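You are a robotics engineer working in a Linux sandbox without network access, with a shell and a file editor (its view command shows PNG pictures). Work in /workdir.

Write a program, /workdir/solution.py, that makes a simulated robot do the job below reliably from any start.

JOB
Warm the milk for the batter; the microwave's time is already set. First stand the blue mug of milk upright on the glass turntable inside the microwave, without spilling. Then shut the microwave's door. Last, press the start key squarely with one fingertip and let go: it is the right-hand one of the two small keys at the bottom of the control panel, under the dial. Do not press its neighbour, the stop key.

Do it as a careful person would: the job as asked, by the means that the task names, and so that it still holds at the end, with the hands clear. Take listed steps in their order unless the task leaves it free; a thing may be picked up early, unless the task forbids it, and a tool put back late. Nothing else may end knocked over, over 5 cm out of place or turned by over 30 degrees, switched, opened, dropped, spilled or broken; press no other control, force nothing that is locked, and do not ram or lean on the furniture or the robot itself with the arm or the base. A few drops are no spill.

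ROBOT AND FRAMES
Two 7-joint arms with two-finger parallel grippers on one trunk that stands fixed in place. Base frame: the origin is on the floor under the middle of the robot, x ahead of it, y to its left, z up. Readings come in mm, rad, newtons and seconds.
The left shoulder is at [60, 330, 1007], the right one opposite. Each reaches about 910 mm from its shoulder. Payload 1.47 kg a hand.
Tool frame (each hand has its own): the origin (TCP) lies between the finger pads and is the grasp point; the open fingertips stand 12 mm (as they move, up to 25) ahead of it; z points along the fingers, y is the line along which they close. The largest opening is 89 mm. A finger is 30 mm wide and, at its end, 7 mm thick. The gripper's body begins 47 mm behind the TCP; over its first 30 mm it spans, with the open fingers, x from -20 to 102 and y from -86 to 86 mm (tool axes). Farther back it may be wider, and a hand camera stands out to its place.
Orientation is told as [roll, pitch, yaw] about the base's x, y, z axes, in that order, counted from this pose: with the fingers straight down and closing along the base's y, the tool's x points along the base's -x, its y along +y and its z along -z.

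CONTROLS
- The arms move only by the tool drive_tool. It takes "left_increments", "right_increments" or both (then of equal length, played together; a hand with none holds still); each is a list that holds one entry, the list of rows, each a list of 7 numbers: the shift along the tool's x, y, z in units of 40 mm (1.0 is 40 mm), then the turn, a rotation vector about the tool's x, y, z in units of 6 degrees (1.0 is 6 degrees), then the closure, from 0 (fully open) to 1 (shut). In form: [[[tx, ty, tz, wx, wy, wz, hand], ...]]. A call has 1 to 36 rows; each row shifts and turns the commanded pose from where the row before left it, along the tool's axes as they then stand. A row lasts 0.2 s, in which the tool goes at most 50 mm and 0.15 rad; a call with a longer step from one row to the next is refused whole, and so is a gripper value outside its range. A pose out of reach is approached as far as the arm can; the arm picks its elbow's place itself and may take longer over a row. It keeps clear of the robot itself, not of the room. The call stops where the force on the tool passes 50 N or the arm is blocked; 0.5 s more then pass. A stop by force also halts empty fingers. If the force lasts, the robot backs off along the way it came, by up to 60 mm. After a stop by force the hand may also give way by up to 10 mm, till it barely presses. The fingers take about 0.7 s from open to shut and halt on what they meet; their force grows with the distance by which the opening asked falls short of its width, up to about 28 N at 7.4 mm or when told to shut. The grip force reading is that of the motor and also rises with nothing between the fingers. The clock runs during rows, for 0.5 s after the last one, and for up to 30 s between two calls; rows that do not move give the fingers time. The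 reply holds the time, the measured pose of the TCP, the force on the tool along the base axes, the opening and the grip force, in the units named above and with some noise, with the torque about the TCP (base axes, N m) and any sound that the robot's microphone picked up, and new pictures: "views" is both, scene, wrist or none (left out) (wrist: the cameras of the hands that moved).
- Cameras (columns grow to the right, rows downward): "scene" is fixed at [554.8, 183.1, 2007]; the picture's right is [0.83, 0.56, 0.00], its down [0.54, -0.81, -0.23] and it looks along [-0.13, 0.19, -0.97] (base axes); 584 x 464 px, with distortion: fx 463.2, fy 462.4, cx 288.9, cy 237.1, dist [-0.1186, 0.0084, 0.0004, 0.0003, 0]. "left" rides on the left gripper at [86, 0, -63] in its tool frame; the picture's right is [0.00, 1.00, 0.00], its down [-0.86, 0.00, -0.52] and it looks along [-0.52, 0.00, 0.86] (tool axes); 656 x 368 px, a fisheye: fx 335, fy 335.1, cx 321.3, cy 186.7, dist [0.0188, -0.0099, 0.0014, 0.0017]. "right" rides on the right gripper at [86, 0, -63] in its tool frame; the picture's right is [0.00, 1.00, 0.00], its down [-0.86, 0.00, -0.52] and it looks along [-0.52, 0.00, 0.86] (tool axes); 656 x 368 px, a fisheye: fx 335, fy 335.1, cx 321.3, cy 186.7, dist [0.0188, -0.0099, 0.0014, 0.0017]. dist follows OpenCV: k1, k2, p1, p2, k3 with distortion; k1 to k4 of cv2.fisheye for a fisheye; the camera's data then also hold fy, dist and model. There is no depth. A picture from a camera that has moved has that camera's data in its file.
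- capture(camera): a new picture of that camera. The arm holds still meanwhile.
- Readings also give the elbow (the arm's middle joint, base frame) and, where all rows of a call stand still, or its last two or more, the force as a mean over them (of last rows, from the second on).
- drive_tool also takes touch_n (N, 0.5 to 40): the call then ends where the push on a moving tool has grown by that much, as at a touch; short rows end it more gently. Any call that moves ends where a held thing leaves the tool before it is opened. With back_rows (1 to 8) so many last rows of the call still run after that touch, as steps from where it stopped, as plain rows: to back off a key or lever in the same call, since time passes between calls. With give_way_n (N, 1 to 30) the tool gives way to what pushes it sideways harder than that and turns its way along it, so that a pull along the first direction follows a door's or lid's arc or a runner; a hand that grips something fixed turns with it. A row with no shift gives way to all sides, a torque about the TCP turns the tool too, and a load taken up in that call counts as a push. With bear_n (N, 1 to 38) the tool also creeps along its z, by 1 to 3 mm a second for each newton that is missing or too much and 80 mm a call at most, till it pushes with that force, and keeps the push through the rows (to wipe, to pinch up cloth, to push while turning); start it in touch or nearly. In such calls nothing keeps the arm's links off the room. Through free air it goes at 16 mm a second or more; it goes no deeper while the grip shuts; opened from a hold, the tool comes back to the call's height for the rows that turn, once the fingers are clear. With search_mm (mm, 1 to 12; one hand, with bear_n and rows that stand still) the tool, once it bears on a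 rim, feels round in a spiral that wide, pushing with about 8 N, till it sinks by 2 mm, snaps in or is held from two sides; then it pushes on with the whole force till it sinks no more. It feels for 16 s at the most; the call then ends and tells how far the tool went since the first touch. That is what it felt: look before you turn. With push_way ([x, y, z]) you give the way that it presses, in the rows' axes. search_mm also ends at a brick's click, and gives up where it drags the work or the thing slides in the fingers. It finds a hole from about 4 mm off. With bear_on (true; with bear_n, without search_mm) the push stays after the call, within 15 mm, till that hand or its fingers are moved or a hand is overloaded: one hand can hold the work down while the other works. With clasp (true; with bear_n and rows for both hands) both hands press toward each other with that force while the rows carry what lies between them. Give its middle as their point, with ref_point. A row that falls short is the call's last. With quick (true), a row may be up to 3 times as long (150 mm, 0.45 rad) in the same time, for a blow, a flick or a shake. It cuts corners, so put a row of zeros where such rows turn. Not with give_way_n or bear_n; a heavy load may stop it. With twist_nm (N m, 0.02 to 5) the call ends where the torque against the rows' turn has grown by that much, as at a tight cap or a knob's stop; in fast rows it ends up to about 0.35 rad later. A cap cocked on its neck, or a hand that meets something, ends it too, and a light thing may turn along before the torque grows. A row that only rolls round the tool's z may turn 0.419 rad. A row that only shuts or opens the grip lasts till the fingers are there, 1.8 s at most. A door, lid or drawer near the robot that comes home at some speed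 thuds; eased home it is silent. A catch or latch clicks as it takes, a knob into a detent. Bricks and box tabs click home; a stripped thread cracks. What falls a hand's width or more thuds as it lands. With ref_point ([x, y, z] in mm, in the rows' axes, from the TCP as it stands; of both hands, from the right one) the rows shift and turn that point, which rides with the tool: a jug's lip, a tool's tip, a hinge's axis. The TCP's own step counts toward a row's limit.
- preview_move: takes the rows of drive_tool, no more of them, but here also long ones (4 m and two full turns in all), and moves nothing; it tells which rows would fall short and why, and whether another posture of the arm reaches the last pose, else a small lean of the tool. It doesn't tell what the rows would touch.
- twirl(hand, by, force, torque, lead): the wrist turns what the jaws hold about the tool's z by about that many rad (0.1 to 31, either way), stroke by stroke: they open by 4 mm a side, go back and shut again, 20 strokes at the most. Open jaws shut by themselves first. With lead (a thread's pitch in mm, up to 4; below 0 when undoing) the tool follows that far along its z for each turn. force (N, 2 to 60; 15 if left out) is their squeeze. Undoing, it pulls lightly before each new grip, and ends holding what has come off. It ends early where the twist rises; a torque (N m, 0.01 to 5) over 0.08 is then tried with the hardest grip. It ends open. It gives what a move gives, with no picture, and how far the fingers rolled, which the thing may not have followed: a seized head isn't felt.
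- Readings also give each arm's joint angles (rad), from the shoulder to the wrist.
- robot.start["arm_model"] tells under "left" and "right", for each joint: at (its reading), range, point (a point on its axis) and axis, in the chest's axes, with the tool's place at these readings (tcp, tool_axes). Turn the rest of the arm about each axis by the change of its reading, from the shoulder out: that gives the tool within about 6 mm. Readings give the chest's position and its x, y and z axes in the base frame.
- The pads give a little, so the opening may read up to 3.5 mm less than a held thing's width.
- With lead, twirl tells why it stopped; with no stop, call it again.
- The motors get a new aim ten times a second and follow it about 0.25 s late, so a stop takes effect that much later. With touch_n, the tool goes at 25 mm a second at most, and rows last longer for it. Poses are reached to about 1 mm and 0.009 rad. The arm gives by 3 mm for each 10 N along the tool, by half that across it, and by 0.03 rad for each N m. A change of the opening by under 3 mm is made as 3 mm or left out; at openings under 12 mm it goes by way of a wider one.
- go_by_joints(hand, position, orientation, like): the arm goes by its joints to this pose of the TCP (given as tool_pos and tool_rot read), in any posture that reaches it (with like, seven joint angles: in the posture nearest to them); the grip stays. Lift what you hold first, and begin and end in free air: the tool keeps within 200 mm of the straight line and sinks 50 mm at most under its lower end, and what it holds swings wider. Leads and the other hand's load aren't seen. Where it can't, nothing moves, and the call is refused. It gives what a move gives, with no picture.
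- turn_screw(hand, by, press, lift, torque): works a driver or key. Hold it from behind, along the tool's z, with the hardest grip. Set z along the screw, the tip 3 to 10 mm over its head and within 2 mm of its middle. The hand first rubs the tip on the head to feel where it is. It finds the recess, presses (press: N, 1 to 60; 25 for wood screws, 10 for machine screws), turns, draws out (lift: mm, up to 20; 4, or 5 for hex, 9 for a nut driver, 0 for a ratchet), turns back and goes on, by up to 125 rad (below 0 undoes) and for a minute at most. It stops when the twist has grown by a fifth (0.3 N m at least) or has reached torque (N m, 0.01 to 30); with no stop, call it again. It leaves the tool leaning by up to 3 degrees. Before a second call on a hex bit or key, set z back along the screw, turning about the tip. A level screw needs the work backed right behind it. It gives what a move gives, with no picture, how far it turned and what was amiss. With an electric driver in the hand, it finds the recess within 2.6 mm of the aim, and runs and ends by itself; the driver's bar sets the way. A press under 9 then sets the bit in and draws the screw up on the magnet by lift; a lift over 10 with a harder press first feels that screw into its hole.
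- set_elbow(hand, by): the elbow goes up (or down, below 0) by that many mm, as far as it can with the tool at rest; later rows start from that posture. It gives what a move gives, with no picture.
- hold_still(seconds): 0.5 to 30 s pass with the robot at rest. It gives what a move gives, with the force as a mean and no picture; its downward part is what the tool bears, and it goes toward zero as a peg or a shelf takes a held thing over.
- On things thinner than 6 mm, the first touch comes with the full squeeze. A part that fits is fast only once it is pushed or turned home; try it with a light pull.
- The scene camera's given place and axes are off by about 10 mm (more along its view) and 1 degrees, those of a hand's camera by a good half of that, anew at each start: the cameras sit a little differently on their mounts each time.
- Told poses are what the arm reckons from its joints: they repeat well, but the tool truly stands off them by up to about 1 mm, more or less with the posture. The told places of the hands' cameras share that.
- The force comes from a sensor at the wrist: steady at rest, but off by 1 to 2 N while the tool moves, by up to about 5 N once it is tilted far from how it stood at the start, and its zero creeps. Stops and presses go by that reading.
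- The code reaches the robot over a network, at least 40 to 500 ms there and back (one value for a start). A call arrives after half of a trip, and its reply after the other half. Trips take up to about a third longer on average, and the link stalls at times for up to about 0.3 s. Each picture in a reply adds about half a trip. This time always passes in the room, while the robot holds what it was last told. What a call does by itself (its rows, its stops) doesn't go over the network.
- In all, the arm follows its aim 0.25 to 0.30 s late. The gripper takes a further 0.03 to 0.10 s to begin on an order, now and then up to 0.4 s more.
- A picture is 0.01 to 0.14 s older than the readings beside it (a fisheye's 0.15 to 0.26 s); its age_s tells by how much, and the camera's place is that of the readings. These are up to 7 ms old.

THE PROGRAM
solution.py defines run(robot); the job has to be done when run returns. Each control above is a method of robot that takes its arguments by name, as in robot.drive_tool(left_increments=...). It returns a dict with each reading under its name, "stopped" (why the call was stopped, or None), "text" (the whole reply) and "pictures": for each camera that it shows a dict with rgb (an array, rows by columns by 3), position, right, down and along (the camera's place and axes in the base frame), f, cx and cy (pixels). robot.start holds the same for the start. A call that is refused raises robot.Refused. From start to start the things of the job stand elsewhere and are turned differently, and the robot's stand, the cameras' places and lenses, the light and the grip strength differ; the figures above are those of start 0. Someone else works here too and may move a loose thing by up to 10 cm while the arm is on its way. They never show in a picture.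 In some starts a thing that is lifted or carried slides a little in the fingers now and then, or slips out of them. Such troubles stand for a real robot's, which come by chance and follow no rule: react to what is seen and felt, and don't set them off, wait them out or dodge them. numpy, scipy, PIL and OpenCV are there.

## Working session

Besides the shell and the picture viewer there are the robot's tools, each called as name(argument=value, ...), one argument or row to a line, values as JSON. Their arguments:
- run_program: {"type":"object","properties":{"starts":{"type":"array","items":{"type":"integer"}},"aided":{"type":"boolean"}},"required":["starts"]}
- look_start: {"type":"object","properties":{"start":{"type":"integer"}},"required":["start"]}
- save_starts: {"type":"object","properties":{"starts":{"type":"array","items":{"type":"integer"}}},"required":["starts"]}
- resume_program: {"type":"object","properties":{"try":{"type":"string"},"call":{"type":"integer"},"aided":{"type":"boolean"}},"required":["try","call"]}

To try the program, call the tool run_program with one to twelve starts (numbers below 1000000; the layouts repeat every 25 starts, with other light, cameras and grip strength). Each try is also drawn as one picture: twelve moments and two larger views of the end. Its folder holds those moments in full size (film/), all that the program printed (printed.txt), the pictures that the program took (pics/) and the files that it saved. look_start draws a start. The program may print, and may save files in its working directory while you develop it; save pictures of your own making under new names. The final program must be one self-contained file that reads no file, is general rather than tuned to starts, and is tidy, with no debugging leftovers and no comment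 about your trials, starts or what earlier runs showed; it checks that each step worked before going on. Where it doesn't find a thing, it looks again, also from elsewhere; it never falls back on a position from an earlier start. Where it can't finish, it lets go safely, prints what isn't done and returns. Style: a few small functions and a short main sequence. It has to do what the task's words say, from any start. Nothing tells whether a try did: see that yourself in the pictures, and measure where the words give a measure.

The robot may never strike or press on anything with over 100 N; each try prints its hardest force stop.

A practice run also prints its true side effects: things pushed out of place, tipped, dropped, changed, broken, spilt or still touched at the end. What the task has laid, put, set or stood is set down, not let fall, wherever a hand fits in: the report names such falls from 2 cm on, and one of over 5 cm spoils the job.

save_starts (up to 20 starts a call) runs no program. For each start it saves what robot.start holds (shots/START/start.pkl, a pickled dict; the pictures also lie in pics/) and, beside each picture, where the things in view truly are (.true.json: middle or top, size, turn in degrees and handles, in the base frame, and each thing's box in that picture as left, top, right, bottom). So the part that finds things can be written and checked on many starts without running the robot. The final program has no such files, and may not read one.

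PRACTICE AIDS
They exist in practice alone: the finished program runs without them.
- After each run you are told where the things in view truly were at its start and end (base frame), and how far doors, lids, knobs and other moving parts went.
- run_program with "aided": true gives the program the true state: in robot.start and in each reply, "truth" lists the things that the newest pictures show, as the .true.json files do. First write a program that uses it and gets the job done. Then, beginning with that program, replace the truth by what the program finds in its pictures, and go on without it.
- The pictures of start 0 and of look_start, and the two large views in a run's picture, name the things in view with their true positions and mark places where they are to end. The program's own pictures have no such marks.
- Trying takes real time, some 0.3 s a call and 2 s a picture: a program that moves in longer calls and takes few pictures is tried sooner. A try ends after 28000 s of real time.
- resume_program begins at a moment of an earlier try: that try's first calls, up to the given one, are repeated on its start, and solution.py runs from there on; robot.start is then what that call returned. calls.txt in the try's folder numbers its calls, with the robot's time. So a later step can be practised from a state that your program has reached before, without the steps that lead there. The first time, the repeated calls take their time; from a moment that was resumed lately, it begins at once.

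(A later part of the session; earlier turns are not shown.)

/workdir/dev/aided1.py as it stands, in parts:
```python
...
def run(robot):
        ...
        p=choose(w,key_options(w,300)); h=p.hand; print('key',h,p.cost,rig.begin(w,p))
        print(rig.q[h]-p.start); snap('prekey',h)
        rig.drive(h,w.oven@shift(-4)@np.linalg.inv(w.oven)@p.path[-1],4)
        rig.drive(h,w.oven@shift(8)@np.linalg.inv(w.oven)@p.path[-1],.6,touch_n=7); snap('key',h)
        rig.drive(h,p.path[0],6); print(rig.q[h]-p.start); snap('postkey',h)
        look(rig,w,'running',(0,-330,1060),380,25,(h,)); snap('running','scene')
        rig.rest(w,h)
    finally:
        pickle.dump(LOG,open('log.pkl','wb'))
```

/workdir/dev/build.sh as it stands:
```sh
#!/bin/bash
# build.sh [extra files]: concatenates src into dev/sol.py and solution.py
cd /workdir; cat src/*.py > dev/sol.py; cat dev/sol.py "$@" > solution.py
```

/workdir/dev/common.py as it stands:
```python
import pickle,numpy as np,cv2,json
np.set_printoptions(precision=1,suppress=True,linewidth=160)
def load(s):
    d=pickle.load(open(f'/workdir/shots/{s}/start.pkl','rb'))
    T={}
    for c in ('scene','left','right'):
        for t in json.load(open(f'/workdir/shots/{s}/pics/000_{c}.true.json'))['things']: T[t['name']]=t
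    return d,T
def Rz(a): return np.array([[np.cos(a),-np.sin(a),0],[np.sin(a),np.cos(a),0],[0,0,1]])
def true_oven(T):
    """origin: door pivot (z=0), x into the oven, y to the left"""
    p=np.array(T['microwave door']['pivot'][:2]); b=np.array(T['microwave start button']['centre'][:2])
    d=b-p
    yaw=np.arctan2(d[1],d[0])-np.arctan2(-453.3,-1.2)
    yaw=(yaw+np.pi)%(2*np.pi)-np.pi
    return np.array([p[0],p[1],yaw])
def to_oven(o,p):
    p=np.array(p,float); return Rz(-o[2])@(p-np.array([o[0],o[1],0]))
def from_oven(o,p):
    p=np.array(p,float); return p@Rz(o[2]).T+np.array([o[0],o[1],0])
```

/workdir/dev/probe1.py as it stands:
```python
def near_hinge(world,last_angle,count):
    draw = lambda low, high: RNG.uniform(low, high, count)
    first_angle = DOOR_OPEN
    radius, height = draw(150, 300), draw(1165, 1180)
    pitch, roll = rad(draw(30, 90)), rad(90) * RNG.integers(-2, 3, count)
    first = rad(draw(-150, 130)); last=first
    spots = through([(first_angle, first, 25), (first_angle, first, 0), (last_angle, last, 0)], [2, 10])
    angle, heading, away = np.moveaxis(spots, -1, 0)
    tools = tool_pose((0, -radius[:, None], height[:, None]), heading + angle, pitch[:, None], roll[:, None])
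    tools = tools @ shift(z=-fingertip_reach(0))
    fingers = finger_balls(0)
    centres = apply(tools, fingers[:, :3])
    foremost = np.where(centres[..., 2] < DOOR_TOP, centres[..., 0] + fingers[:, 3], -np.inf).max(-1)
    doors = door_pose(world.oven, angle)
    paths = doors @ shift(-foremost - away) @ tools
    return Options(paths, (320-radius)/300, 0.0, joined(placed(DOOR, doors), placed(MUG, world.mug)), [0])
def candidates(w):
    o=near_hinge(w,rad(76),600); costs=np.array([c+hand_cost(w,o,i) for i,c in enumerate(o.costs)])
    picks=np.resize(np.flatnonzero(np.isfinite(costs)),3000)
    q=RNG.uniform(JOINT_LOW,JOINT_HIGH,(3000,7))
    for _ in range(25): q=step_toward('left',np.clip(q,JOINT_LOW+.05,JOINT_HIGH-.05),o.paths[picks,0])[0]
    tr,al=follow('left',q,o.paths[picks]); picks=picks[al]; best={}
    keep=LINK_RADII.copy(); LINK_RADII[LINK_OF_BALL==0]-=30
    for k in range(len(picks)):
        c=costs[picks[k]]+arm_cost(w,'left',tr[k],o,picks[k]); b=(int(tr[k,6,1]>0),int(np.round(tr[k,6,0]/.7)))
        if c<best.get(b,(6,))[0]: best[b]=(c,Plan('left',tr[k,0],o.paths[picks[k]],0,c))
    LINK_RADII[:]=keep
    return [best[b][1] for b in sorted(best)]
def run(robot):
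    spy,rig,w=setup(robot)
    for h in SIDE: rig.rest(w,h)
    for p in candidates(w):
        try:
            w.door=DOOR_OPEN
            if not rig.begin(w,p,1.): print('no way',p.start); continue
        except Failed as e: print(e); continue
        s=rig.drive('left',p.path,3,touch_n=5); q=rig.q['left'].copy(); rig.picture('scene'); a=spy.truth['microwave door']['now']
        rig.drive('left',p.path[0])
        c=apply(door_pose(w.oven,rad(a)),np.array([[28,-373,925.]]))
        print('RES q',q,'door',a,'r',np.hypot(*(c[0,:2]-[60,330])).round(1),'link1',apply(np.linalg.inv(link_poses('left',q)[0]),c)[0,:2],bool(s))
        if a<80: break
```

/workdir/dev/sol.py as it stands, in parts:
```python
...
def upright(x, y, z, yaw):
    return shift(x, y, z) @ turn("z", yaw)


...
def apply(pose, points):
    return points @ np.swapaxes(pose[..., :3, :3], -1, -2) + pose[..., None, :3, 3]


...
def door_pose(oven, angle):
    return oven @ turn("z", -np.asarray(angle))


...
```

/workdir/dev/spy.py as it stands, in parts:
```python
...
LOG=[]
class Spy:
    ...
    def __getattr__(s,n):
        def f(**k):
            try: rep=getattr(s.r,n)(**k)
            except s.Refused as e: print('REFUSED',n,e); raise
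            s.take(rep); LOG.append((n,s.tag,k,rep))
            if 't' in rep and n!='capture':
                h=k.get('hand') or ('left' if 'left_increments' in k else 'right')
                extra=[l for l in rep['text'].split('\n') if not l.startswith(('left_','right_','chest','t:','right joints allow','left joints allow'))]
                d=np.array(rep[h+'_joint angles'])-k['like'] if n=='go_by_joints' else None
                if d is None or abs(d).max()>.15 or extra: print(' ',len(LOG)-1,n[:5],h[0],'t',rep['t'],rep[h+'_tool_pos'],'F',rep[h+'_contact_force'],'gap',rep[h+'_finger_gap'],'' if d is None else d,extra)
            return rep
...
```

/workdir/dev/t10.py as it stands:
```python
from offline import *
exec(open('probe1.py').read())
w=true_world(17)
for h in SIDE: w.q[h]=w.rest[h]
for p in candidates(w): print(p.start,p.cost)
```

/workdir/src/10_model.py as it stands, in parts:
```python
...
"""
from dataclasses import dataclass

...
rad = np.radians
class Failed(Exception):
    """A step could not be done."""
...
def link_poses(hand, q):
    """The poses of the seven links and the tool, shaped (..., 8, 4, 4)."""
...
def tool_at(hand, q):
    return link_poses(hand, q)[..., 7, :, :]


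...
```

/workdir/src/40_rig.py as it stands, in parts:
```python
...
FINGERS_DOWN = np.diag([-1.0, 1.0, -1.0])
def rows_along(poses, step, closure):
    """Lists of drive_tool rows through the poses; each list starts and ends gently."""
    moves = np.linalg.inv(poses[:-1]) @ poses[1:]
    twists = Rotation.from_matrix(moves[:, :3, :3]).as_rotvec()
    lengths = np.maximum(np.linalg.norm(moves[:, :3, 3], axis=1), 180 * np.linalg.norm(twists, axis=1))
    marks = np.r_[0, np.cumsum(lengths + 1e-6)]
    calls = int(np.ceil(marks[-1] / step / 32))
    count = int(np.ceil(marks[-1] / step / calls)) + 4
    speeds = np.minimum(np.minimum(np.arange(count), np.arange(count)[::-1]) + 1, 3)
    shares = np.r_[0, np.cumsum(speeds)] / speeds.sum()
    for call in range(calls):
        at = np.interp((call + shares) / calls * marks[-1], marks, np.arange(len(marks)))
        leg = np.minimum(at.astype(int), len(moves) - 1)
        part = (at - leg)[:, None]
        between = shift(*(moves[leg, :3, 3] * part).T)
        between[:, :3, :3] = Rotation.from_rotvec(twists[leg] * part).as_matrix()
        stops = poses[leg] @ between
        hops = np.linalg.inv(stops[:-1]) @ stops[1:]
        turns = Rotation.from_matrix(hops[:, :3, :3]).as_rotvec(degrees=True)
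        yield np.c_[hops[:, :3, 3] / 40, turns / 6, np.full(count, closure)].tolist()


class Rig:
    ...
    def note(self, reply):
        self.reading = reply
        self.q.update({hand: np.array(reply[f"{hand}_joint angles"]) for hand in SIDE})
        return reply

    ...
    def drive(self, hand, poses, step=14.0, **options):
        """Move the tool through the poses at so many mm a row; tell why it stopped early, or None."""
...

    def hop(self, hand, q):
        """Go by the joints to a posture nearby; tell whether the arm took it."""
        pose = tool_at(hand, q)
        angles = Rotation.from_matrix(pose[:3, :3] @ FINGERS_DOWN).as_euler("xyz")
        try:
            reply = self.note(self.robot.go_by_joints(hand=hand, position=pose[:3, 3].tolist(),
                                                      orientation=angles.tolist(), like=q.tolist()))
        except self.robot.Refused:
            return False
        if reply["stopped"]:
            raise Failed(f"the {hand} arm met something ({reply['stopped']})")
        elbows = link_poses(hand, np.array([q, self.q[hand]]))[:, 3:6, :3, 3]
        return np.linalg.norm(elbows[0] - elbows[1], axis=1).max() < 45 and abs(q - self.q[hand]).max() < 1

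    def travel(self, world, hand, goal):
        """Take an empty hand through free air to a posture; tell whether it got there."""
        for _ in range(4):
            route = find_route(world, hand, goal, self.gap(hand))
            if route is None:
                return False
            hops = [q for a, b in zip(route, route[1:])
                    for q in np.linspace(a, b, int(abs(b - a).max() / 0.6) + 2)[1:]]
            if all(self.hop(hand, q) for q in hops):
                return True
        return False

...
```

```bash
cd /workdir && python - <<'E'
s=open('src/40_rig.py').read()
s=s.replace("180 * np.linalg.norm(twists, axis=1)","320 * np.linalg.norm(twists, axis=1)")
old=s[s.index("    def hop(self, hand, q):"):s.index("    def travel(")]
new='''    def hop(self, hand, q, slack=0.15):
        """Go to a posture nearby: drive the tool there, then swing the elbow into its place."""
        poses = tool_at(hand, np.linspace(self.q[hand], q, 8))
        stopped = self.drive(hand, poses[1:], 40)
        if not stopped and abs(q - self.q[hand]).max() > slack:
            angles = Rotation.from_matrix(poses[-1, :3, :3] @ FINGERS_DOWN).as_euler("xyz")
            with suppress(self.robot.Refused):
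                stopped = self.note(self.robot.go_by_joints(
                    hand=hand, position=poses[-1, :3, 3].tolist(), orientation=angles.tolist(),
                    like=q.tolist()))["stopped"]
        if stopped:
            raise Failed(f"the {hand} arm met something ({stopped})")
        elbows = link_poses(hand, np.array([q, self.q[hand]]))[:, 3:6, :3, 3]
        return np.linalg.norm(elbows[0] - elbows[1], axis=1).max() < 45 and abs(q - self.q[hand]).max() < 1

'''
s=s.replace(old,new).replace("if all(self.hop(hand, q) for q in hops):","if all(self.hop(hand, q) for q in hops[:-1]) and self.hop(hand, goal, 0.05):")
open('src/40_rig.py','w').write(s)
s=open('src/10_model.py').read()
s=s.replace("from dataclasses","from contextlib import suppress\nfrom dataclasses")
open('src/10_model.py','w').write(s)
s=open('dev/spy.py').read()
s=s.replace("if d is None or abs(d).max()>.15 or extra:","if (d is not None and abs(d).max()>.15) or extra:")
open('dev/spy.py','w').write(s)
s=open('dev/probe1.py').read()
s=s.replace("rad(76)","rad(68)").replace("/.7)))","/.35)))").replace("if a<80: break","if a<76: print('PASSED'); break").replace("if c<best.get(b,(6,))[0]","if (b[0] or b[1]>0) and c<best.get(b,(6,))[0]").replace("[2, 10])","[2, 12])").replace("tr[k,6,","tr[k,9,")
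s=s.replace("        if a<76","        print('   start',p.start)\n        if a<76")
s+="    pickle.dump(LOG,open('log.pkl','wb'))\n"
open('dev/probe1.py','w').write(s)
E
dev/build.sh dev/spy.py dev/probe1.py; cd dev; sed -i 's/true_world(17)/true_world(24)/' t10.py; OMP_NUM_THREADS=1 python t10.py
```

```text
[ 0.3 -1.  -0.4  2.  -0.4  1.9 -1.2] 0.40400459335939454
[ 0.6 -0.9 -0.5  1.9 -0.5  2.  -1.6] 0.505918522086253
[ 0.9 -0.7 -0.8  1.7 -0.4  2.1 -2.1] 0.765364752143759
[ 1.3 -1.  -0.5  1.9 -0.9  2.2 -1.6] 1.1334674112349998
[ 1.6 -1.1 -0.5  1.8 -0.9  2.5  2.1] 3.1271702541076833
[-2.6  0.8  2.3  1.8  0.1  1.7  1.8] 2.6200293696551835
[ 1.1  0.9 -2.5  1.8  0.6  2.1  0.9] 2.187436728986324
[ 1.4  0.3 -2.4  1.6  0.4  2.2  0.4] 1.5942794178757413
[ 1.6  0.3 -2.5  1.6  0.4  2.1  0.6] 1.0743160079567482
[ 1.9  0.1 -2.8  1.5  0.5  2.2 -2.3] 2.7943769152347526
[ 2.4  0.6 -2.8  2.  -0.3  1.7 -1.7] 3.3469794450702874
```

run_program(
  starts=[24],
  aided=true,
)

```text
start 24: the program ran to its end; ended at 116 s after 44 calls; force stops 0; side effects: microwave door is still touched; picture: runs/011_start24/film.png
truly, at the start (base frame, mm): mug middle [444.0, -344.0, 957.0], turned 6.0 degrees; microwave plate top [696.0, 214.0, 962.0], turned -89.0 degrees; microwave door middle [311.0, 421.0, 1061.0], turned to 100.0 degrees (shut 0.0, open 100.0); microwave start button middle [504.0, -48.0, 959.0], slid to -0.0 (shut 0.0, open 2.0); microwave stop button middle [503.0, -4.0, 959.0], slid to -0.0 (shut 0.0, open 2.0); microwave time dial middle [495.0, -26.0, 1067.0], turned to 30.0 degrees (shut 0.0, open 330.0); stand mixer beater middle [627.0, -315.0, 1036.0], turned to -0.0 degrees (shut 0.0, open 180.0); mixer bowl middle [628.0, -333.0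, 1026.0], turned -89.0 degrees; stand mixer head middle [708.0, -313.0, 1196.0], turned to -0.0 degrees (shut 0.0, open 50.0)
truly, at the end (base frame, mm): mug middle [444.0, -344.0, 957.0], turned 6.0 degrees; microwave plate top [696.0, 214.0, 962.0], turned -89.0 degrees; microwave door middle [312.0, 384.0, 1061.0], turned to 88.7 degrees (shut 0.0, open 100.0); microwave start button middle [504.0, -48.0, 959.0], slid to -0.0 (shut 0.0, open 2.0); microwave stop button middle [503.0, -4.0, 959.0], slid to -0.0 (shut 0.0, open 2.0)
truly, parts that move: microwave door turns from 0 (shut) to 100 (open) degrees: 100 at the start, 88.6 to 100 on the way, 88.7 at the end; microwave start button slides from 0 (shut) to 2 (open) mm: -0 at the start, -0 to -0 on the way, -0 at the end; microwave stop button slides from 0 (shut) to 2 (open) mm: -0 at the start, -0 to -0 on the way, -0 at the end; microwave time dial turns from 0 (shut) to 330 (open) degrees: 30 at the start, 30 to 30 on the way, 30 at the end; stand mixer beater turns from 0 (shut) to 180 (open) degrees: -0 at the start, -0 to -0 on the way, -0 at the end; stand mixer head turns from 0 (shut) to 50 (open) degrees: -0 at the start, -0 to -0 on the way, -0 at the end
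rdest press of base, trunk or arm so far: 62 N', 'stops so far: 6']
  36 drive l t 99.8 [419.6, 474.4, 1598.1] F [0.9, 0.3, -0.1] gap 0.0  ['hardest press of base, trunk or arm so far: 62 N', 'stops so far: 6']
  37 go_by l t 101.0 [419.8, 473.3, 1598.7] F [0.5, 0.3, 0.0] gap 0.0 [ 0.08 -0.   -0.05  0.   -0.03 -0.01  0.01] ['hardest press of base, trunk or arm so far: 62 N', 'stops so far: 6']
  38 drive l t 103.7 [477.0, 547.6, 1432.0] F [0.7, -0.1, 0.6] gap 0.0  ['hardest press of base, trunk or arm so far: 62 N', 'stops so far: 6']
  39 go_by l t 105.2 [477.1, 546.9, 1431.5] F [0.5, -0.3, 0.8] gap 0.0 [-0.1   0.01  0.08 -0.    0.02  0.   -0.01] ['hardest press of base, trunk or arm so far: 62 N', 'stops so far: 6']
  40 drive l t 107.6 [484.8, 545.6, 1286.0] F [0.4, 0.0, 0.2] gap 0.0  ['hardest press of base, trunk or arm so far: 62 N', 'stops so far: 6']
  41 go_by l t 109.3 [484.6, 545.2, 1284.3] F [0.4, 0.2, 0.7] gap 0.0 [-0.31 -0.01  0.33  0.   -0.02 -0.    0.01] ['the left upper arm leant on something, up to 41 N', 'hardest press of base, trunk or arm so far: 62 N', 'stops so far: 7', 'stopped (left hand): the arm was blocked; the commanded pose is now the measured one']
the left arm met something (stopped (left hand): the arm was blocked; the commanded pose is now the measured one)
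  42 drive l t 112.0 [449.7, 531.7, 1297.1] F [0.3, -0.2, 0.9] gap 0.0  ['the left upper arm leant on something, up to 28 N', 'hardest press of base, trunk or arm so far: 62 N', 'stops so far: 7']
  43 go_by l t 113.4 [448.8, 532.3, 1296.4] F [0.4, -0.3, 0.1] gap 0.0 [-0.44 -0.03  0.48 -0.   -0.04 -0.01  0.03] ['the left upper arm leant on something, up to 29 N', 'hardest press of base, trunk or arm so far: 62 N', 'stops so far: 8', 'stopped (left hand): the arm was blocked (upper arm on something outside); the commanded pose is now the measured one']
the left arm met something (stopped (left hand): the arm was blocked (upper arm on something outside); the commanded pose is now the measured one)
  44 drive l t 115.9 [467.6, 533.9, 1231.9] F [-1.1, 0.6, 1.1] gap 0.0  ['the left upper arm leant on something, up to 60 N', 'hardest press of base, trunk or arm so far: 62 N', 'stops so far: 9', 'stopped in row 8 (left hand): the arm was blocked (upper arm on something outside); the commanded pose is now the measured one']
the left arm met something (stopped in row 8 (left hand): the arm was blocked (upper arm on something outside); the commanded pose is now the measured one)
```

```bash
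cd /workdir && cut -c1-260 runs/011_start24/printed.txt | sed 's/hardest press of base, trunk or arm so far/HP/' | head -40; cat > dev/t14.py <<'E'
import sys; sys.path.insert(0,'/workdir/dev')
from sol import *
from common import true_oven
import pickle
np.set_printoptions(precision=2,suppress=True,linewidth=170)
L=pickle.load(open(sys.argv[1]+'/log.pkl','rb')); T={}
for t in L[0][3]['truth']: T[t['name']]=t
o=true_oven(T); oven=upright(o[0],o[1],0,o[2])
for i,e in enumerate(L):
    r=e[3]
    for t in r.get('truth',[]): T[t['name']]=t
    if 'left_joint angles' in r:
        q=np.array(r['left_joint angles']); a=T['microwave door']['now']
        c=apply(door_pose(oven,rad(a)),np.array([[28,-373,925.]]))
        print(i,e[0][:5],q,a,'r',np.hypot(*(c[0,:2]-[60,330])).round(1),'l1',apply(np.linalg.inv(link_poses('left',q)[0]),c)[0,:2].round(),[l[9:] for l in r['text'].split('\n') if 'leant' in l],r['chest position'])
E
python dev/t14.py runs/011_start24
```

```text
  22 drive l t 59.9 [210.3, 411.2, 1204.4] F [-0.1, 0.1, -0.1] gap 0.0  ['the left upper arm leant on something, up to 13 N', "stopped in row 32 (left hand): the force on the tool changed by as much as was asked; the commanded pose now lies on the row's line, 
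  24 drive l t 63.0 [220.3, 489.9, 1204.7] F [-0.2, 0.0, -0.1] gap 0.0  ['the left upper arm leant on something, up to 35 N', 'HP: 35 N']
RES q [ 0.2  -1.03 -0.17  2.07 -0.26  1.95 -1.05] door 89.1 r 75.4 link1 [57.6  48.59] True
   start [ 0.25 -0.99 -0.36  2.   -0.41  1.93 -1.18]
  25 drive l t 65.8 [220.7, 490.4, 1205.0] F [-0.4, 0.2, 0.0] gap 0.0  ['the left upper arm leant on something, up to 62 N', 'HP: 61 N', 'stops so far: 1', 'stopped in row 3 (left hand): the arm was blocked (upper arm on
the left arm met something (stopped in row 3 (left hand): the arm was blocked (upper arm on something outside); the commanded pose is now the measured one)
  26 drive l t 68.6 [227.9, 494.1, 1206.5] F [-0.8, 0.0, 0.1] gap 0.0  ['the left upper arm leant on something, up to 62 N', 'HP: 62 N', 'stops so far: 2', 'stopped in row 4 (left hand): the arm was blocked (upper arm on
the left arm met something (stopped in row 4 (left hand): the arm was blocked (upper arm on something outside); the commanded pose is now the measured one)
  27 drive l t 70.3 [221.8, 516.8, 1219.2] F [-0.4, 0.1, 0.1] gap 0.0  ['the left upper arm leant on something, up to 51 N', 'HP: 62 N', 'stops so far: 3', 'stopped in row 5 (left hand): the arm was blocked (upper arm on
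the left arm met something (stopped in row 5 (left hand): the arm was blocked (upper arm on something outside); the commanded pose is now the measured one)
  28 drive l t 72.7 [308.9, 464.2, 1269.4] F [0.0, 0.0, -0.1] gap 0.0  ['the left upper arm leant on something, up to 46 N', 'HP: 62 N', 'stops so far: 3']
  29 go_by l t 73.8 [308.6, 464.6, 1269.4] F [-0.3, 0.1, -0.2] gap 0.0 [-0.47  0.12  0.12  0.03  0.22 -0.14 -0.24] ['the left upper arm leant on something, up to 45 N', 'HP: 62 N', 'stops so far: 4', 'stopped (left hand)
the left arm met something (stopped (left hand): the arm was blocked (upper arm on something outside); the commanded pose is now the measured one)
no way [-2.63  0.76  2.28  1.84  0.05  1.74  1.75]
  30 drive l t 84.6 [386.1, 387.6, 1372.0] F [-0.1, 0.0, -0.3] gap 0.0  ['the left upper arm leant on something, up to 44 N', 'HP: 62 N', 'stops so far: 4']
  31 drive l t 88.2 [428.8, 308.1, 1430.4] F [0.1, 0.2, -0.1] gap 0.0  ['the left upper arm leant on something, up to 61 N', 'HP: 62 N', 'stops so far: 5', 'stopped in row 8 (left hand): the arm was blocked (upper arm on
the left arm met something (stopped in row 8 (left hand): the arm was blocked (upper arm on something outside); the commanded pose is now the measured one)
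  32 drive l t 90.5 [407.1, 319.7, 1483.3] F [0.6, 0.0, 0.1] gap 0.0  ['the left upper arm leant on something, up to 47 N', 'HP: 62 N', 'stops so far: 5']
  33 go_by l t 93.4 [411.0, 317.8, 1473.6] F [0.8, 0.2, -0.1] gap 0.0 [-0.2   0.03  0.13  0.01  0.02  0.02 -0.04] ['the left upper arm leant on something, up to 54 N', 'HP: 62 N', 'stops so far: 6', 'stopped (left hand):
the left arm met something (stopped (left hand): the arm was blocked (upper arm on something outside); the commanded pose is now the measured one)
  34 drive l t 96.0 [433.2, 388.4, 1532.2] F [0.5, 0.1, 0.4] gap 0.0  ['the left upper arm leant on something, up to 45 N', 'HP: 62 N', 'stops so far: 6']
  35 go_by l t 97.3 [431.7, 388.5, 1533.0] F [0.7, 0.1, 0.2] gap 0.0 [ 0.08  0.   -0.04 -0.01 -0.04 -0.    0.01] ['HP: 62 N', 'stops so far: 6']
  36 drive l t 99.8 [419.6, 474.4, 1598.1] F [0.9, 0.3, -0.1] gap 0.0  ['HP: 62 N', 'stops so far: 6']
  37 go_by l t 101.0 [419.8, 473.3, 1598.7] F [0.5, 0.3, 0.0] gap 0.0 [ 0.08 -0.   -0.05  0.   -0.03 -0.01  0.01] ['HP: 62 N', 'stops so far: 6']
  38 drive l t 103.7 [477.0, 547.6, 1432.0] F [0.7, -0.1, 0.6] gap 0.0  ['HP: 62 N', 'stops so far: 6']
  39 go_by l t 105.2 [477.1, 546.9, 1431.5] F [0.5, -0.3, 0.8] gap 0.0 [-0.1   0.01  0.08 -0.    0.02  0.   -0.01] ['HP: 62 N', 'stops so far: 6']
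  40 drive l t 107.6 [484.8, 545.6, 1286.0] F [0.4, 0.0, 0.2] gap 0.0  ['HP: 62 N', 'stops so far: 6']
  41 go_by l t 109.3 [484.6, 545.2, 1284.3] F [0.4, 0.2, 0.7] gap 0.0 [-0.31 -0.01  0.33  0.   -0.02 -0.    0.01] ['the left upper arm leant on something, up to 41 N', 'HP: 62 N', 'stops so far: 7', 'stopped (left hand):
the left arm met something (stopped (left hand): the arm was blocked; the commanded pose is now the measured one)
  42 drive l t 112.0 [449.7, 531.7, 1297.1] F [0.3, -0.2, 0.9] gap 0.0  ['the left upper arm leant on something, up to 28 N', 'HP: 62 N', 'stops so far: 7']
  43 go_by l t 113.4 [448.8, 532.3, 1296.4] F [0.4, -0.3, 0.1] gap 0.0 [-0.44 -0.03  0.48 -0.   -0.04 -0.01  0.03] ['the left upper arm leant on something, up to 29 N', 'HP: 62 N', 'stops so far: 8', 'stopped (left hand)
the left arm met something (stopped (left hand): the arm was blocked (upper arm on something outside); the commanded pose is now the measured one)
  44 drive l t 115.9 [467.6, 533.9, 1231.9] F [-1.1, 0.6, 1.1] gap 0.0  ['the left upper arm leant on something, up to 60 N', 'HP: 62 N', 'stops so far: 9', 'stopped in row 8 (left hand): the arm was blocked (upper arm o
the left arm met something (stopped in row 8 (left hand): the arm was blocked (upper arm on something outside); the commanded pose is now the measured one)
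0 start [ 0.94 -0.48 -0.16  1.57 -0.09  2.05 -2.38] 100.0 r 125.6 l1 [-48. 116.] [] [0.1, -0.1, 1007.2]
1 drive [ 0.81 -0.58 -0.17  1.59 -0.13  1.55 -2.1 ] 100.0 r 125.6 l1 [-33. 121.] [] [0.1, -0.2, 1007.2]
2 drive [ 0.66 -0.66 -0.16  1.62 -0.2   1.05 -1.81] 100.0 r 125.6 l1 [-14. 125.] [] [0.1, -0.1, 1007.2]
3 go_by [ 0.5  -0.65 -0.1   1.62 -0.06  1.04 -1.9 ] 100.0 r 125.6 l1 [  6. 125.] [] [0.1, -0.1, 1007.2]
4 drive [ 0.31 -0.74 -0.08  1.65 -0.11  0.52 -1.63] 100.0 r 125.6 l1 [ 29. 122.] [] [0.1, -0.1, 1007.2]
5 drive [ 0.04 -0.82 -0.05  1.68 -0.11  0.01 -1.36] 100.0 r 125.6 l1 [ 60. 110.] [] [0.1, -0.1, 1007.2]
6 drive [-0.18 -0.9   0.02  1.7   0.06 -0.5  -1.28] 100.0 r 125.6 l1 [83. 94.] [] [0.1, -0.1, 1007.2]
7 go_by [-0.18 -0.9   0.02  1.7   0.06 -0.5  -1.28] 100.0 r 125.6 l1 [83. 94.] [] [0.1, -0.1, 1007.2]
8 drive [-0.18 -0.9   0.02  1.7   0.06 -0.5  -1.28] 100.0 r 125.6 l1 [83. 94.] [] [0.1, -0.1, 1007.2]
9 drive [-0.18 -0.9   0.02  1.7   0.06 -0.5  -1.28] 100.0 r 125.6 l1 [83. 94.] [] [0.1, -0.1, 1007.2]
10 go_by [-0.18 -0.9   0.02  1.7   0.06 -0.5  -1.28] 100.0 r 125.6 l1 [83. 94.] [] [0.1, -0.1, 1007.2]
11 drive [-0.18 -0.9   0.02  1.7   0.06 -0.5  -1.28] 100.0 r 125.6 l1 [83. 94.] [] [0.1, -0.1, 1007.2]
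12 drive [-0.18 -0.9   0.02  1.7   0.06 -0.5  -1.28] 100.0 r 125.6 l1 [83. 94.] [] [0.1, -0.1, 1007.2]
13 go_by [-0.18 -0.9   0.02  1.7   0.06 -0.5  -1.28] 100.0 r 125.6 l1 [83. 94.] [] [0.1, -0.1, 1007.2]
14 drive [-0.18 -0.9   0.02  1.7   0.06 -0.5  -1.28] 100.0 r 125.6 l1 [83. 94.] [] [0.1, -0.1, 1007.2]
15 drive [-0.09 -0.92 -0.06  1.76 -0.01 -0.02 -1.29] 100.0 r 125.6 l1 [ 74. 101.] [] [0.1, -0.1, 1007.2]
16 drive [-0.05 -0.93 -0.12  1.83 -0.04  0.46 -1.3 ] 100.0 r 125.6 l1 [ 71. 104.] [] [0.1, -0.1, 1007.2]
17 drive [-0.06 -0.93 -0.18  1.88 -0.07  0.94 -1.32] 100.0 r 125.6 l1 [ 72. 103.] [] [0.1, -0.0, 1007.2]
18 go_by [ 0.07 -0.95 -0.21  1.88 -0.22  0.96 -1.22] 100.0 r 125.6 l1 [ 57. 112.] [] [0.1, -0.0, 1007.2]
19 drive [ 0.04 -0.94 -0.26  1.95 -0.22  1.41 -1.28] 100.0 r 125.6 l1 [ 61. 110.] [] [0.1, -0.1, 1007.2]
20 drive [-0.02 -0.92 -0.29  2.02 -0.29  1.85 -1.36] 100.0 r 125.6 l1 [ 67. 106.] [] [0.2, -0.1, 1007.2]
21 go_by [ 0.23 -0.98 -0.35  2.   -0.4   1.92 -1.19] 100.0 r 125.6 l1 [ 39. 119.] [] [0.1, -0.0, 1007.2]
22 drive [ 0.2  -1.03 -0.17  2.07 -0.26  1.95 -1.05] 89.1 r 75.4 l1 [58. 49.] ['upper arm leant on something, up to 13 N'] [-0.2, -0.1, 1007.2]
24 drive [ 0.23 -0.98 -0.35  2.   -0.4   1.92 -1.2 ] 88.8 r 74.6 l1 [57. 48.] ['upper arm leant on something, up to 35 N'] [-1.0, 0.2, 1007.0]
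25 drive [ 0.23 -0.97 -0.36  2.   -0.4   1.93 -1.21] 88.7 r 74.4 l1 [57. 48.] ['upper arm leant on something, up to 62 N'] [-1.2, -0.0, 1007.0]
26 drive [ 0.24 -0.97 -0.37  2.   -0.4   1.9  -1.22] 88.7 r 74.4 l1 [57. 48.] ['upper arm leant on something, up to 62 N'] [-1.2, -0.0, 1007.0]
27 drive [ 0.24 -0.96 -0.36  1.97 -0.5   1.91 -1.31] 88.6 r 74.2 l1 [57. 48.] ['upper arm leant on something, up to 51 N'] [-1.3, -0.0, 1007.0]
28 drive [ 0.23 -0.68 -0.29  1.74 -0.34  1.84 -1.  ] 88.7 r 74.4 l1 [57. 48.] ['upper arm leant on something, up to 46 N'] [-1.1, -0.1, 1007.0]
29 go_by [ 0.24 -0.68 -0.3   1.74 -0.34  1.84 -0.99] 88.6 r 74.2 l1 [57. 48.] ['upper arm leant on something, up to 45 N'] [-1.3, -0.0, 1007.0]
30 drive [ 0.23 -0.4  -0.18  1.3  -0.21  1.83 -0.68] 88.7 r 74.4 l1 [57. 48.] ['upper arm leant on something, up to 44 N'] [-1.1, -0.1, 1007.0]
31 drive [ 0.24 -0.19 -0.06  0.97 -0.16  1.83 -0.41] 88.7 r 74.4 l1 [57. 48.] ['upper arm leant on something, up to 61 N'] [-1.3, -0.1, 1007.0]
32 drive [ 0.25 -0.24 -0.33  0.91  0.28  1.78 -0.51] 88.6 r 74.2 l1 [56. 48.] ['upper arm leant on something, up to 47 N'] [-1.4, -0.0, 1007.0]
33 go_by [ 0.24 -0.24 -0.27  0.94  0.19  1.78 -0.5 ] 88.6 r 74.2 l1 [57. 48.] ['upper arm leant on something, up to 54 N'] [-1.3, -0.1, 1007.0]
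34 drive [ 0.14 -0.23 -0.37  0.9   0.27  1.57 -0.15] 89.2 r 75.6 l1 [60. 46.] ['upper arm leant on something, up to 45 N'] [-0.0, 0.2, 1007.0]
35 go_by [-0.03 -0.22 -0.28  0.89  0.36  1.59 -0.18] 89.2 r 75.6 l1 [67. 35.] [] [-0.0, 0.1, 1007.0]
36 drive [-0.12 -0.22 -0.39  0.87  0.44  1.36  0.16] 89.2 r 75.6 l1 [70. 29.] [] [-0.0, 0.1, 1007.0]
37 go_by [-0.38 -0.19 -0.25  0.86  0.56  1.39  0.12] 89.2 r 75.6 l1 [75. 10.] [] [-0.0, 0.1, 1007.0]
38 drive [-0.41 -0.05 -0.36  1.01  0.6   1.6   0.21] 89.2 r 75.6 l1 [75.  8.] [] [0.2, 0.1, 1007.0]
39 go_by [-0.03 -0.07 -0.69  1.03  0.55  1.57  0.23] 89.2 r 75.6 l1 [67. 35.] [] [-0.0, 0.1, 1007.0]
40 drive [-0.04  0.01 -0.67  1.21  0.45  1.73  0.38] 89.2 r 75.6 l1 [67. 35.] [] [-0.0, 0.1, 1007.0]
41 go_by [ 0.28  0.02 -1.    1.21  0.46  1.74  0.37] 88.9 r 74.9 l1 [54. 52.] ['upper arm leant on something, up to 41 N'] [-0.8, 0.1, 1007.0]
42 drive [ 0.27  0.03 -0.97  1.1   0.37  1.91 -0.2 ] 89.1 r 75.4 l1 [54. 52.] ['upper arm leant on something, up to 28 N'] [-0.4, 0.1, 1007.0]
43 go_by [ 0.28  0.02 -0.98  1.1   0.37  1.9  -0.2 ] 89.0 r 75.1 l1 [54. 52.] ['upper arm leant on something, up to 29 N'] [-0.7, 0.2, 1007.0]
44 drive [ 0.3   0.09 -0.93  1.21  0.21  1.85 -0.54] 88.7 r 74.4 l1 [53. 52.] ['upper arm leant on something, up to 60 N'] [-1.2, 0.1, 1007.1]
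```

```bash
cd /workdir && python - <<'E'
s=open('dev/probe1.py').read()
s=s.replace("if (b[0] or b[1]>0) and c<best.get(b,(6,))[0]","if (not b[0] and b[1]<-1) and c<best.get(b,(12,))[0]").replace("/.35)))","/.2)))").replace("sorted(best)]","sorted(best)[::-1]]").replace("if a<76","if a<72").replace("3000","9000")
open('dev/probe1.py','w').write(s)
E
dev/build.sh dev/spy.py dev/probe1.py; cd dev; sed -i 's/true_world(24)/true_world(17)/' t10.py; OMP_NUM_THREADS=1 python t10.py
```

```text
[-0.3 -0.8 -0.5  1.9  0.1  1.9 -1.4] 0.6395662006480445
[-0.4 -0.9 -0.7  2.   0.2  1.8  0.1] 0.8893663873064116
[-0.6 -0.8 -0.5  2.   0.1  1.9 -0. ] 1.814405575378644
```

run_program(
  starts=[17],
  aided=true,
)

```text
start 17: the program ran to its end; ended at 121 s after 44 calls; force stops 0; side effects: none; picture: runs/012_start17/film.png
truly, at the start (base frame, mm): mug middle [417.0, 90.0, 957.0], turned 63.0 degrees; microwave plate top [672.0, 254.0, 962.0], turned -87.0 degrees; microwave door middle [282.0, 450.0, 1061.0], turned to 100.0 degrees (shut 0.0, open 100.0); microwave start button middle [488.0, -13.0, 959.0], slid to -0.0 (shut 0.0, open 2.0); microwave stop button middle [486.0, 31.0, 959.0], slid to -0.0 (shut 0.0, open 2.0); microwave time dial middle [478.0, 9.0, 1067.0], turned to 30.0 degrees (shut 0.0, open 330.0); stand mixer beater middle [618.0, -276.0, 1036.0], turned to -0.0 degrees (shut 0.0, open 180.0); mixer bowl middle [619.0, -294.0, 1026.0], turned -87.0 degrees; stand mixer head middle [699.0, -272.0, 1196.0], turned to -0.0 degrees (shut 0.0, open 50.0)
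truly, at the end (base frame, mm): mug middle [417.0, 90.0, 957.0], turned 63.0 degrees; microwave plate top [672.0, 254.0, 962.0], turned -87.0 degrees; microwave door middle [283.0, 415.0, 1061.0], turned to 89.3 degrees (shut 0.0, open 100.0); microwave start button middle [488.0, -13.0, 959.0], slid to -0.0 (shut 0.0, open 2.0); microwave stop button middle [486.0, 31.0, 959.0], slid to -0.0 (shut 0.0, open 2.0)
truly, parts that move: microwave door turns from 0 (shut) to 100 (open) degrees: 100 at the start, 89.2 to 100 on the way, 89.3 at the end; microwave start button slides from 0 (shut) to 2 (open) mm: -0 at the start, -0 to -0 on the way, -0 at the end; microwave stop button slides from 0 (shut) to 2 (open) mm: -0 at the start, -0 to -0 on the way, -0 at the end; microwave time dial turns from 0 (shut) to 330 (open) degrees: 30 at the start, 30 to 30 on the way, 30 at the end; stand mixer beater turns from 0 (shut) to 180 (open) degrees: -0 at the start, -0 to -0 on the way, -0 at the end; stand mixer head turns from 0 (shut) to 50 (open) degrees: -0 at the start, -0 to -0 on the way, -0 at the end
  8 go_by l t 17.4 [170.2, 483.6, 1726.9] F [0.1, 0.2, -0.4] gap 89.0 [ 0.04  0.01  0.05 -0.04  0.3  -0.01 -0.32] []
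  24 drive l t 70.3 [196.2, 449.3, 1194.8] F [0.6, -0.1, 0.1] gap 0.0  ['the left upper arm leant on something, up to 8 N', "stopped in row 31 (left hand): the force on the tool changed by as much as was asked; the commanded pose now lies on the row's line, as far along as the tool got"]
RES q [-0.3  -0.93 -0.42  2.07  0.13  1.92  0.14] door 90.0 r 76.4 link1 [55.41 52.53] True
   start [-0.2  -0.78 -0.6   1.93  0.06  1.9   0.03]
  32 drive l t 92.9 [189.1, 439.7, 1202.2] F [0.3, 0.4, 0.5] gap 0.0  ['the left upper arm leant on something, up to 7 N', "stopped in row 30 (left hand): the force on the tool changed by as much as was asked; the commanded pose now lies on the row's line, as far along as the tool got"]
RES q [-0.54 -0.88 -0.07  2.02 -0.04  1.98 -0.48] door 89.7 r 74.8 link1 [65.74 35.66] True
   start [-0.54 -0.74 -0.19  1.95 -0.12  1.9  -0.6 ]
  36 go_by l t 101.0 [94.1, 550.4, 1389.5] F [-0.3, -0.4, 0.1] gap 0.0 [-0.63  0.41 -0.17 -0.04  0.58  0.2  -0.5 ] []
  42 drive l t 118.0 [219.0, 441.0, 1200.6] F [0.5, 0.5, 0.3] gap 0.0  ['the left upper arm leant on something, up to 8 N', "stopped in row 30 (left hand): the force on the tool changed by as much as was asked; the commanded pose now lies on the row's line, as far along as the tool got"]
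RES q [-0.7  -0.84  0.07  2.02  0.    1.91  0.78] door 89.2 r 72.2 link1 [68.81 22.  ] True
   start [-0.73 -0.69 -0.03  1.96 -0.06  1.82  0.67]
```

```bash
cd /workdir && grep -a "RES\|no way\|met some" $(ls -d runs/*start17 | tail -1)/printed.txt | cut -c1-200;  python dev/t14.py $(ls -d runs/*start17 | tail -1) | tail -n +20
```

```text
RES q [-0.3  -0.93 -0.42  2.07  0.13  1.92  0.14] door 90.0 r 76.4 link1 [55.41 52.53] True
RES q [-0.54 -0.88 -0.07  2.02 -0.04  1.98 -0.48] door 89.7 r 74.8 link1 [65.74 35.66] True
RES q [-0.7  -0.84  0.07  2.02  0.    1.91  0.78] door 89.2 r 72.2 link1 [68.81 22.  ] True
19 go_by [-0.25 -0.87 -0.14  1.76  0.03  0.1   0.87] 100.0 r 136.3 l1 [ 67. 119.] [] [-0.0, 0.1, 1006.9]
20 drive [-0.19 -0.86 -0.3   1.82 -0.01  0.7   0.61] 100.0 r 136.3 l1 [ 60. 122.] [] [-0.0, 0.1, 1006.9]
21 drive [-0.1  -0.85 -0.47  1.86 -0.04  1.3   0.38] 100.0 r 136.3 l1 [ 49. 127.] [] [-0.0, 0.1, 1006.9]
22 drive [-0.04 -0.87 -0.64  1.93 -0.02  1.89  0.15] 100.0 r 136.3 l1 [ 40. 130.] [] [-0.0, 0.1, 1006.9]
23 go_by [-0.22 -0.78 -0.59  1.93  0.07  1.9   0.02] 100.0 r 136.3 l1 [ 63. 121.] [] [-0.0, 0.1, 1006.9]
24 drive [-0.3  -0.93 -0.42  2.07  0.13  1.92  0.14] 90.0 r 76.4 l1 [55. 53.] ['upper arm leant on something, up to 8 N'] [-0.0, 0.1, 1006.9]
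26 drive [-0.22 -0.77 -0.59  1.92  0.07  1.9   0.02] 90.1 r 76.9 l1 [51. 57.] [] [-0.0, 0.1, 1006.9]
27 drive [-0.09 -0.65 -0.42  1.58  0.07  1.56 -0.1 ] 90.1 r 76.9 l1 [43. 64.] [] [0.1, 0.1, 1006.9]
28 drive [ 0.04 -0.53 -0.26  1.22  0.11  1.24 -0.21] 90.1 r 76.9 l1 [35. 69.] [] [-0.0, 0.1, 1006.9]
29 drive [-0.1  -0.66 -0.27  1.59 -0.11  1.57 -0.34] 90.1 r 76.9 l1 [44. 63.] [] [-0.0, 0.1, 1006.9]
30 drive [-0.18 -0.8  -0.33  1.94 -0.24  1.94 -0.4 ] 90.1 r 76.9 l1 [49. 59.] [] [-0.0, 0.1, 1006.9]
31 go_by [-0.54 -0.74 -0.19  1.95 -0.12  1.9  -0.61] 90.2 r 77.4 l1 [67. 39.] [] [-0.0, 0.1, 1006.9]
32 drive [-0.54 -0.88 -0.07  2.02 -0.04  1.98 -0.48] 89.7 r 74.8 l1 [66. 36.] ['upper arm leant on something, up to 7 N'] [-0.0, 0.1, 1006.9]
34 drive [-0.52 -0.74 -0.2   1.95 -0.13  1.9  -0.59] 89.8 r 75.3 l1 [65. 38.] [] [-0.0, 0.1, 1006.9]
35 drive [-0.35 -1.08 -0.64  1.69  0.3   1.65 -0.66] 90.0 r 76.4 l1 [58. 49.] [] [-0.0, 0.1, 1006.9]
36 go_by [-0.7  -0.86 -0.7   1.67  0.6   1.79 -0.92] 90.0 r 76.4 l1 [72. 27.] [] [-0.0, 0.1, 1006.9]
37 drive [-0.88 -0.73 -0.44  1.75  0.47  1.86 -0.49] 90.0 r 76.4 l1 [75. 13.] [] [-0.0, 0.1, 1006.9]
38 go_by [-0.68 -0.81 -0.48  1.76  0.36  1.8  -0.37] 90.0 r 76.4 l1 [71. 28.] [] [-0.0, 0.1, 1006.9]
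39 drive [-0.87 -0.73 -0.2   1.86  0.22  1.83  0.05] 90.0 r 76.4 l1 [75. 14.] [] [-0.0, 0.1, 1006.9]
40 drive [-1.02 -0.7   0.12  1.96  0.04  1.82  0.52] 90.0 r 76.4 l1 [76.  3.] [] [0.1, 0.1, 1006.9]
41 go_by [-0.72 -0.69 -0.03  1.96 -0.07  1.82  0.67] 90.0 r 76.4 l1 [72. 25.] [] [-0.0, 0.1, 1006.9]
42 drive [-0.7  -0.84  0.07  2.02  0.    1.91  0.78] 89.2 r 72.2 l1 [69. 22.] ['upper arm leant on something, up to 8 N'] [-0.0, 0.1, 1006.9]
44 drive [-0.71 -0.69 -0.04  1.96 -0.07  1.82  0.68] 89.3 r 72.7 l1 [69. 22.] [] [-0.0, 0.1, 1006.9]
```

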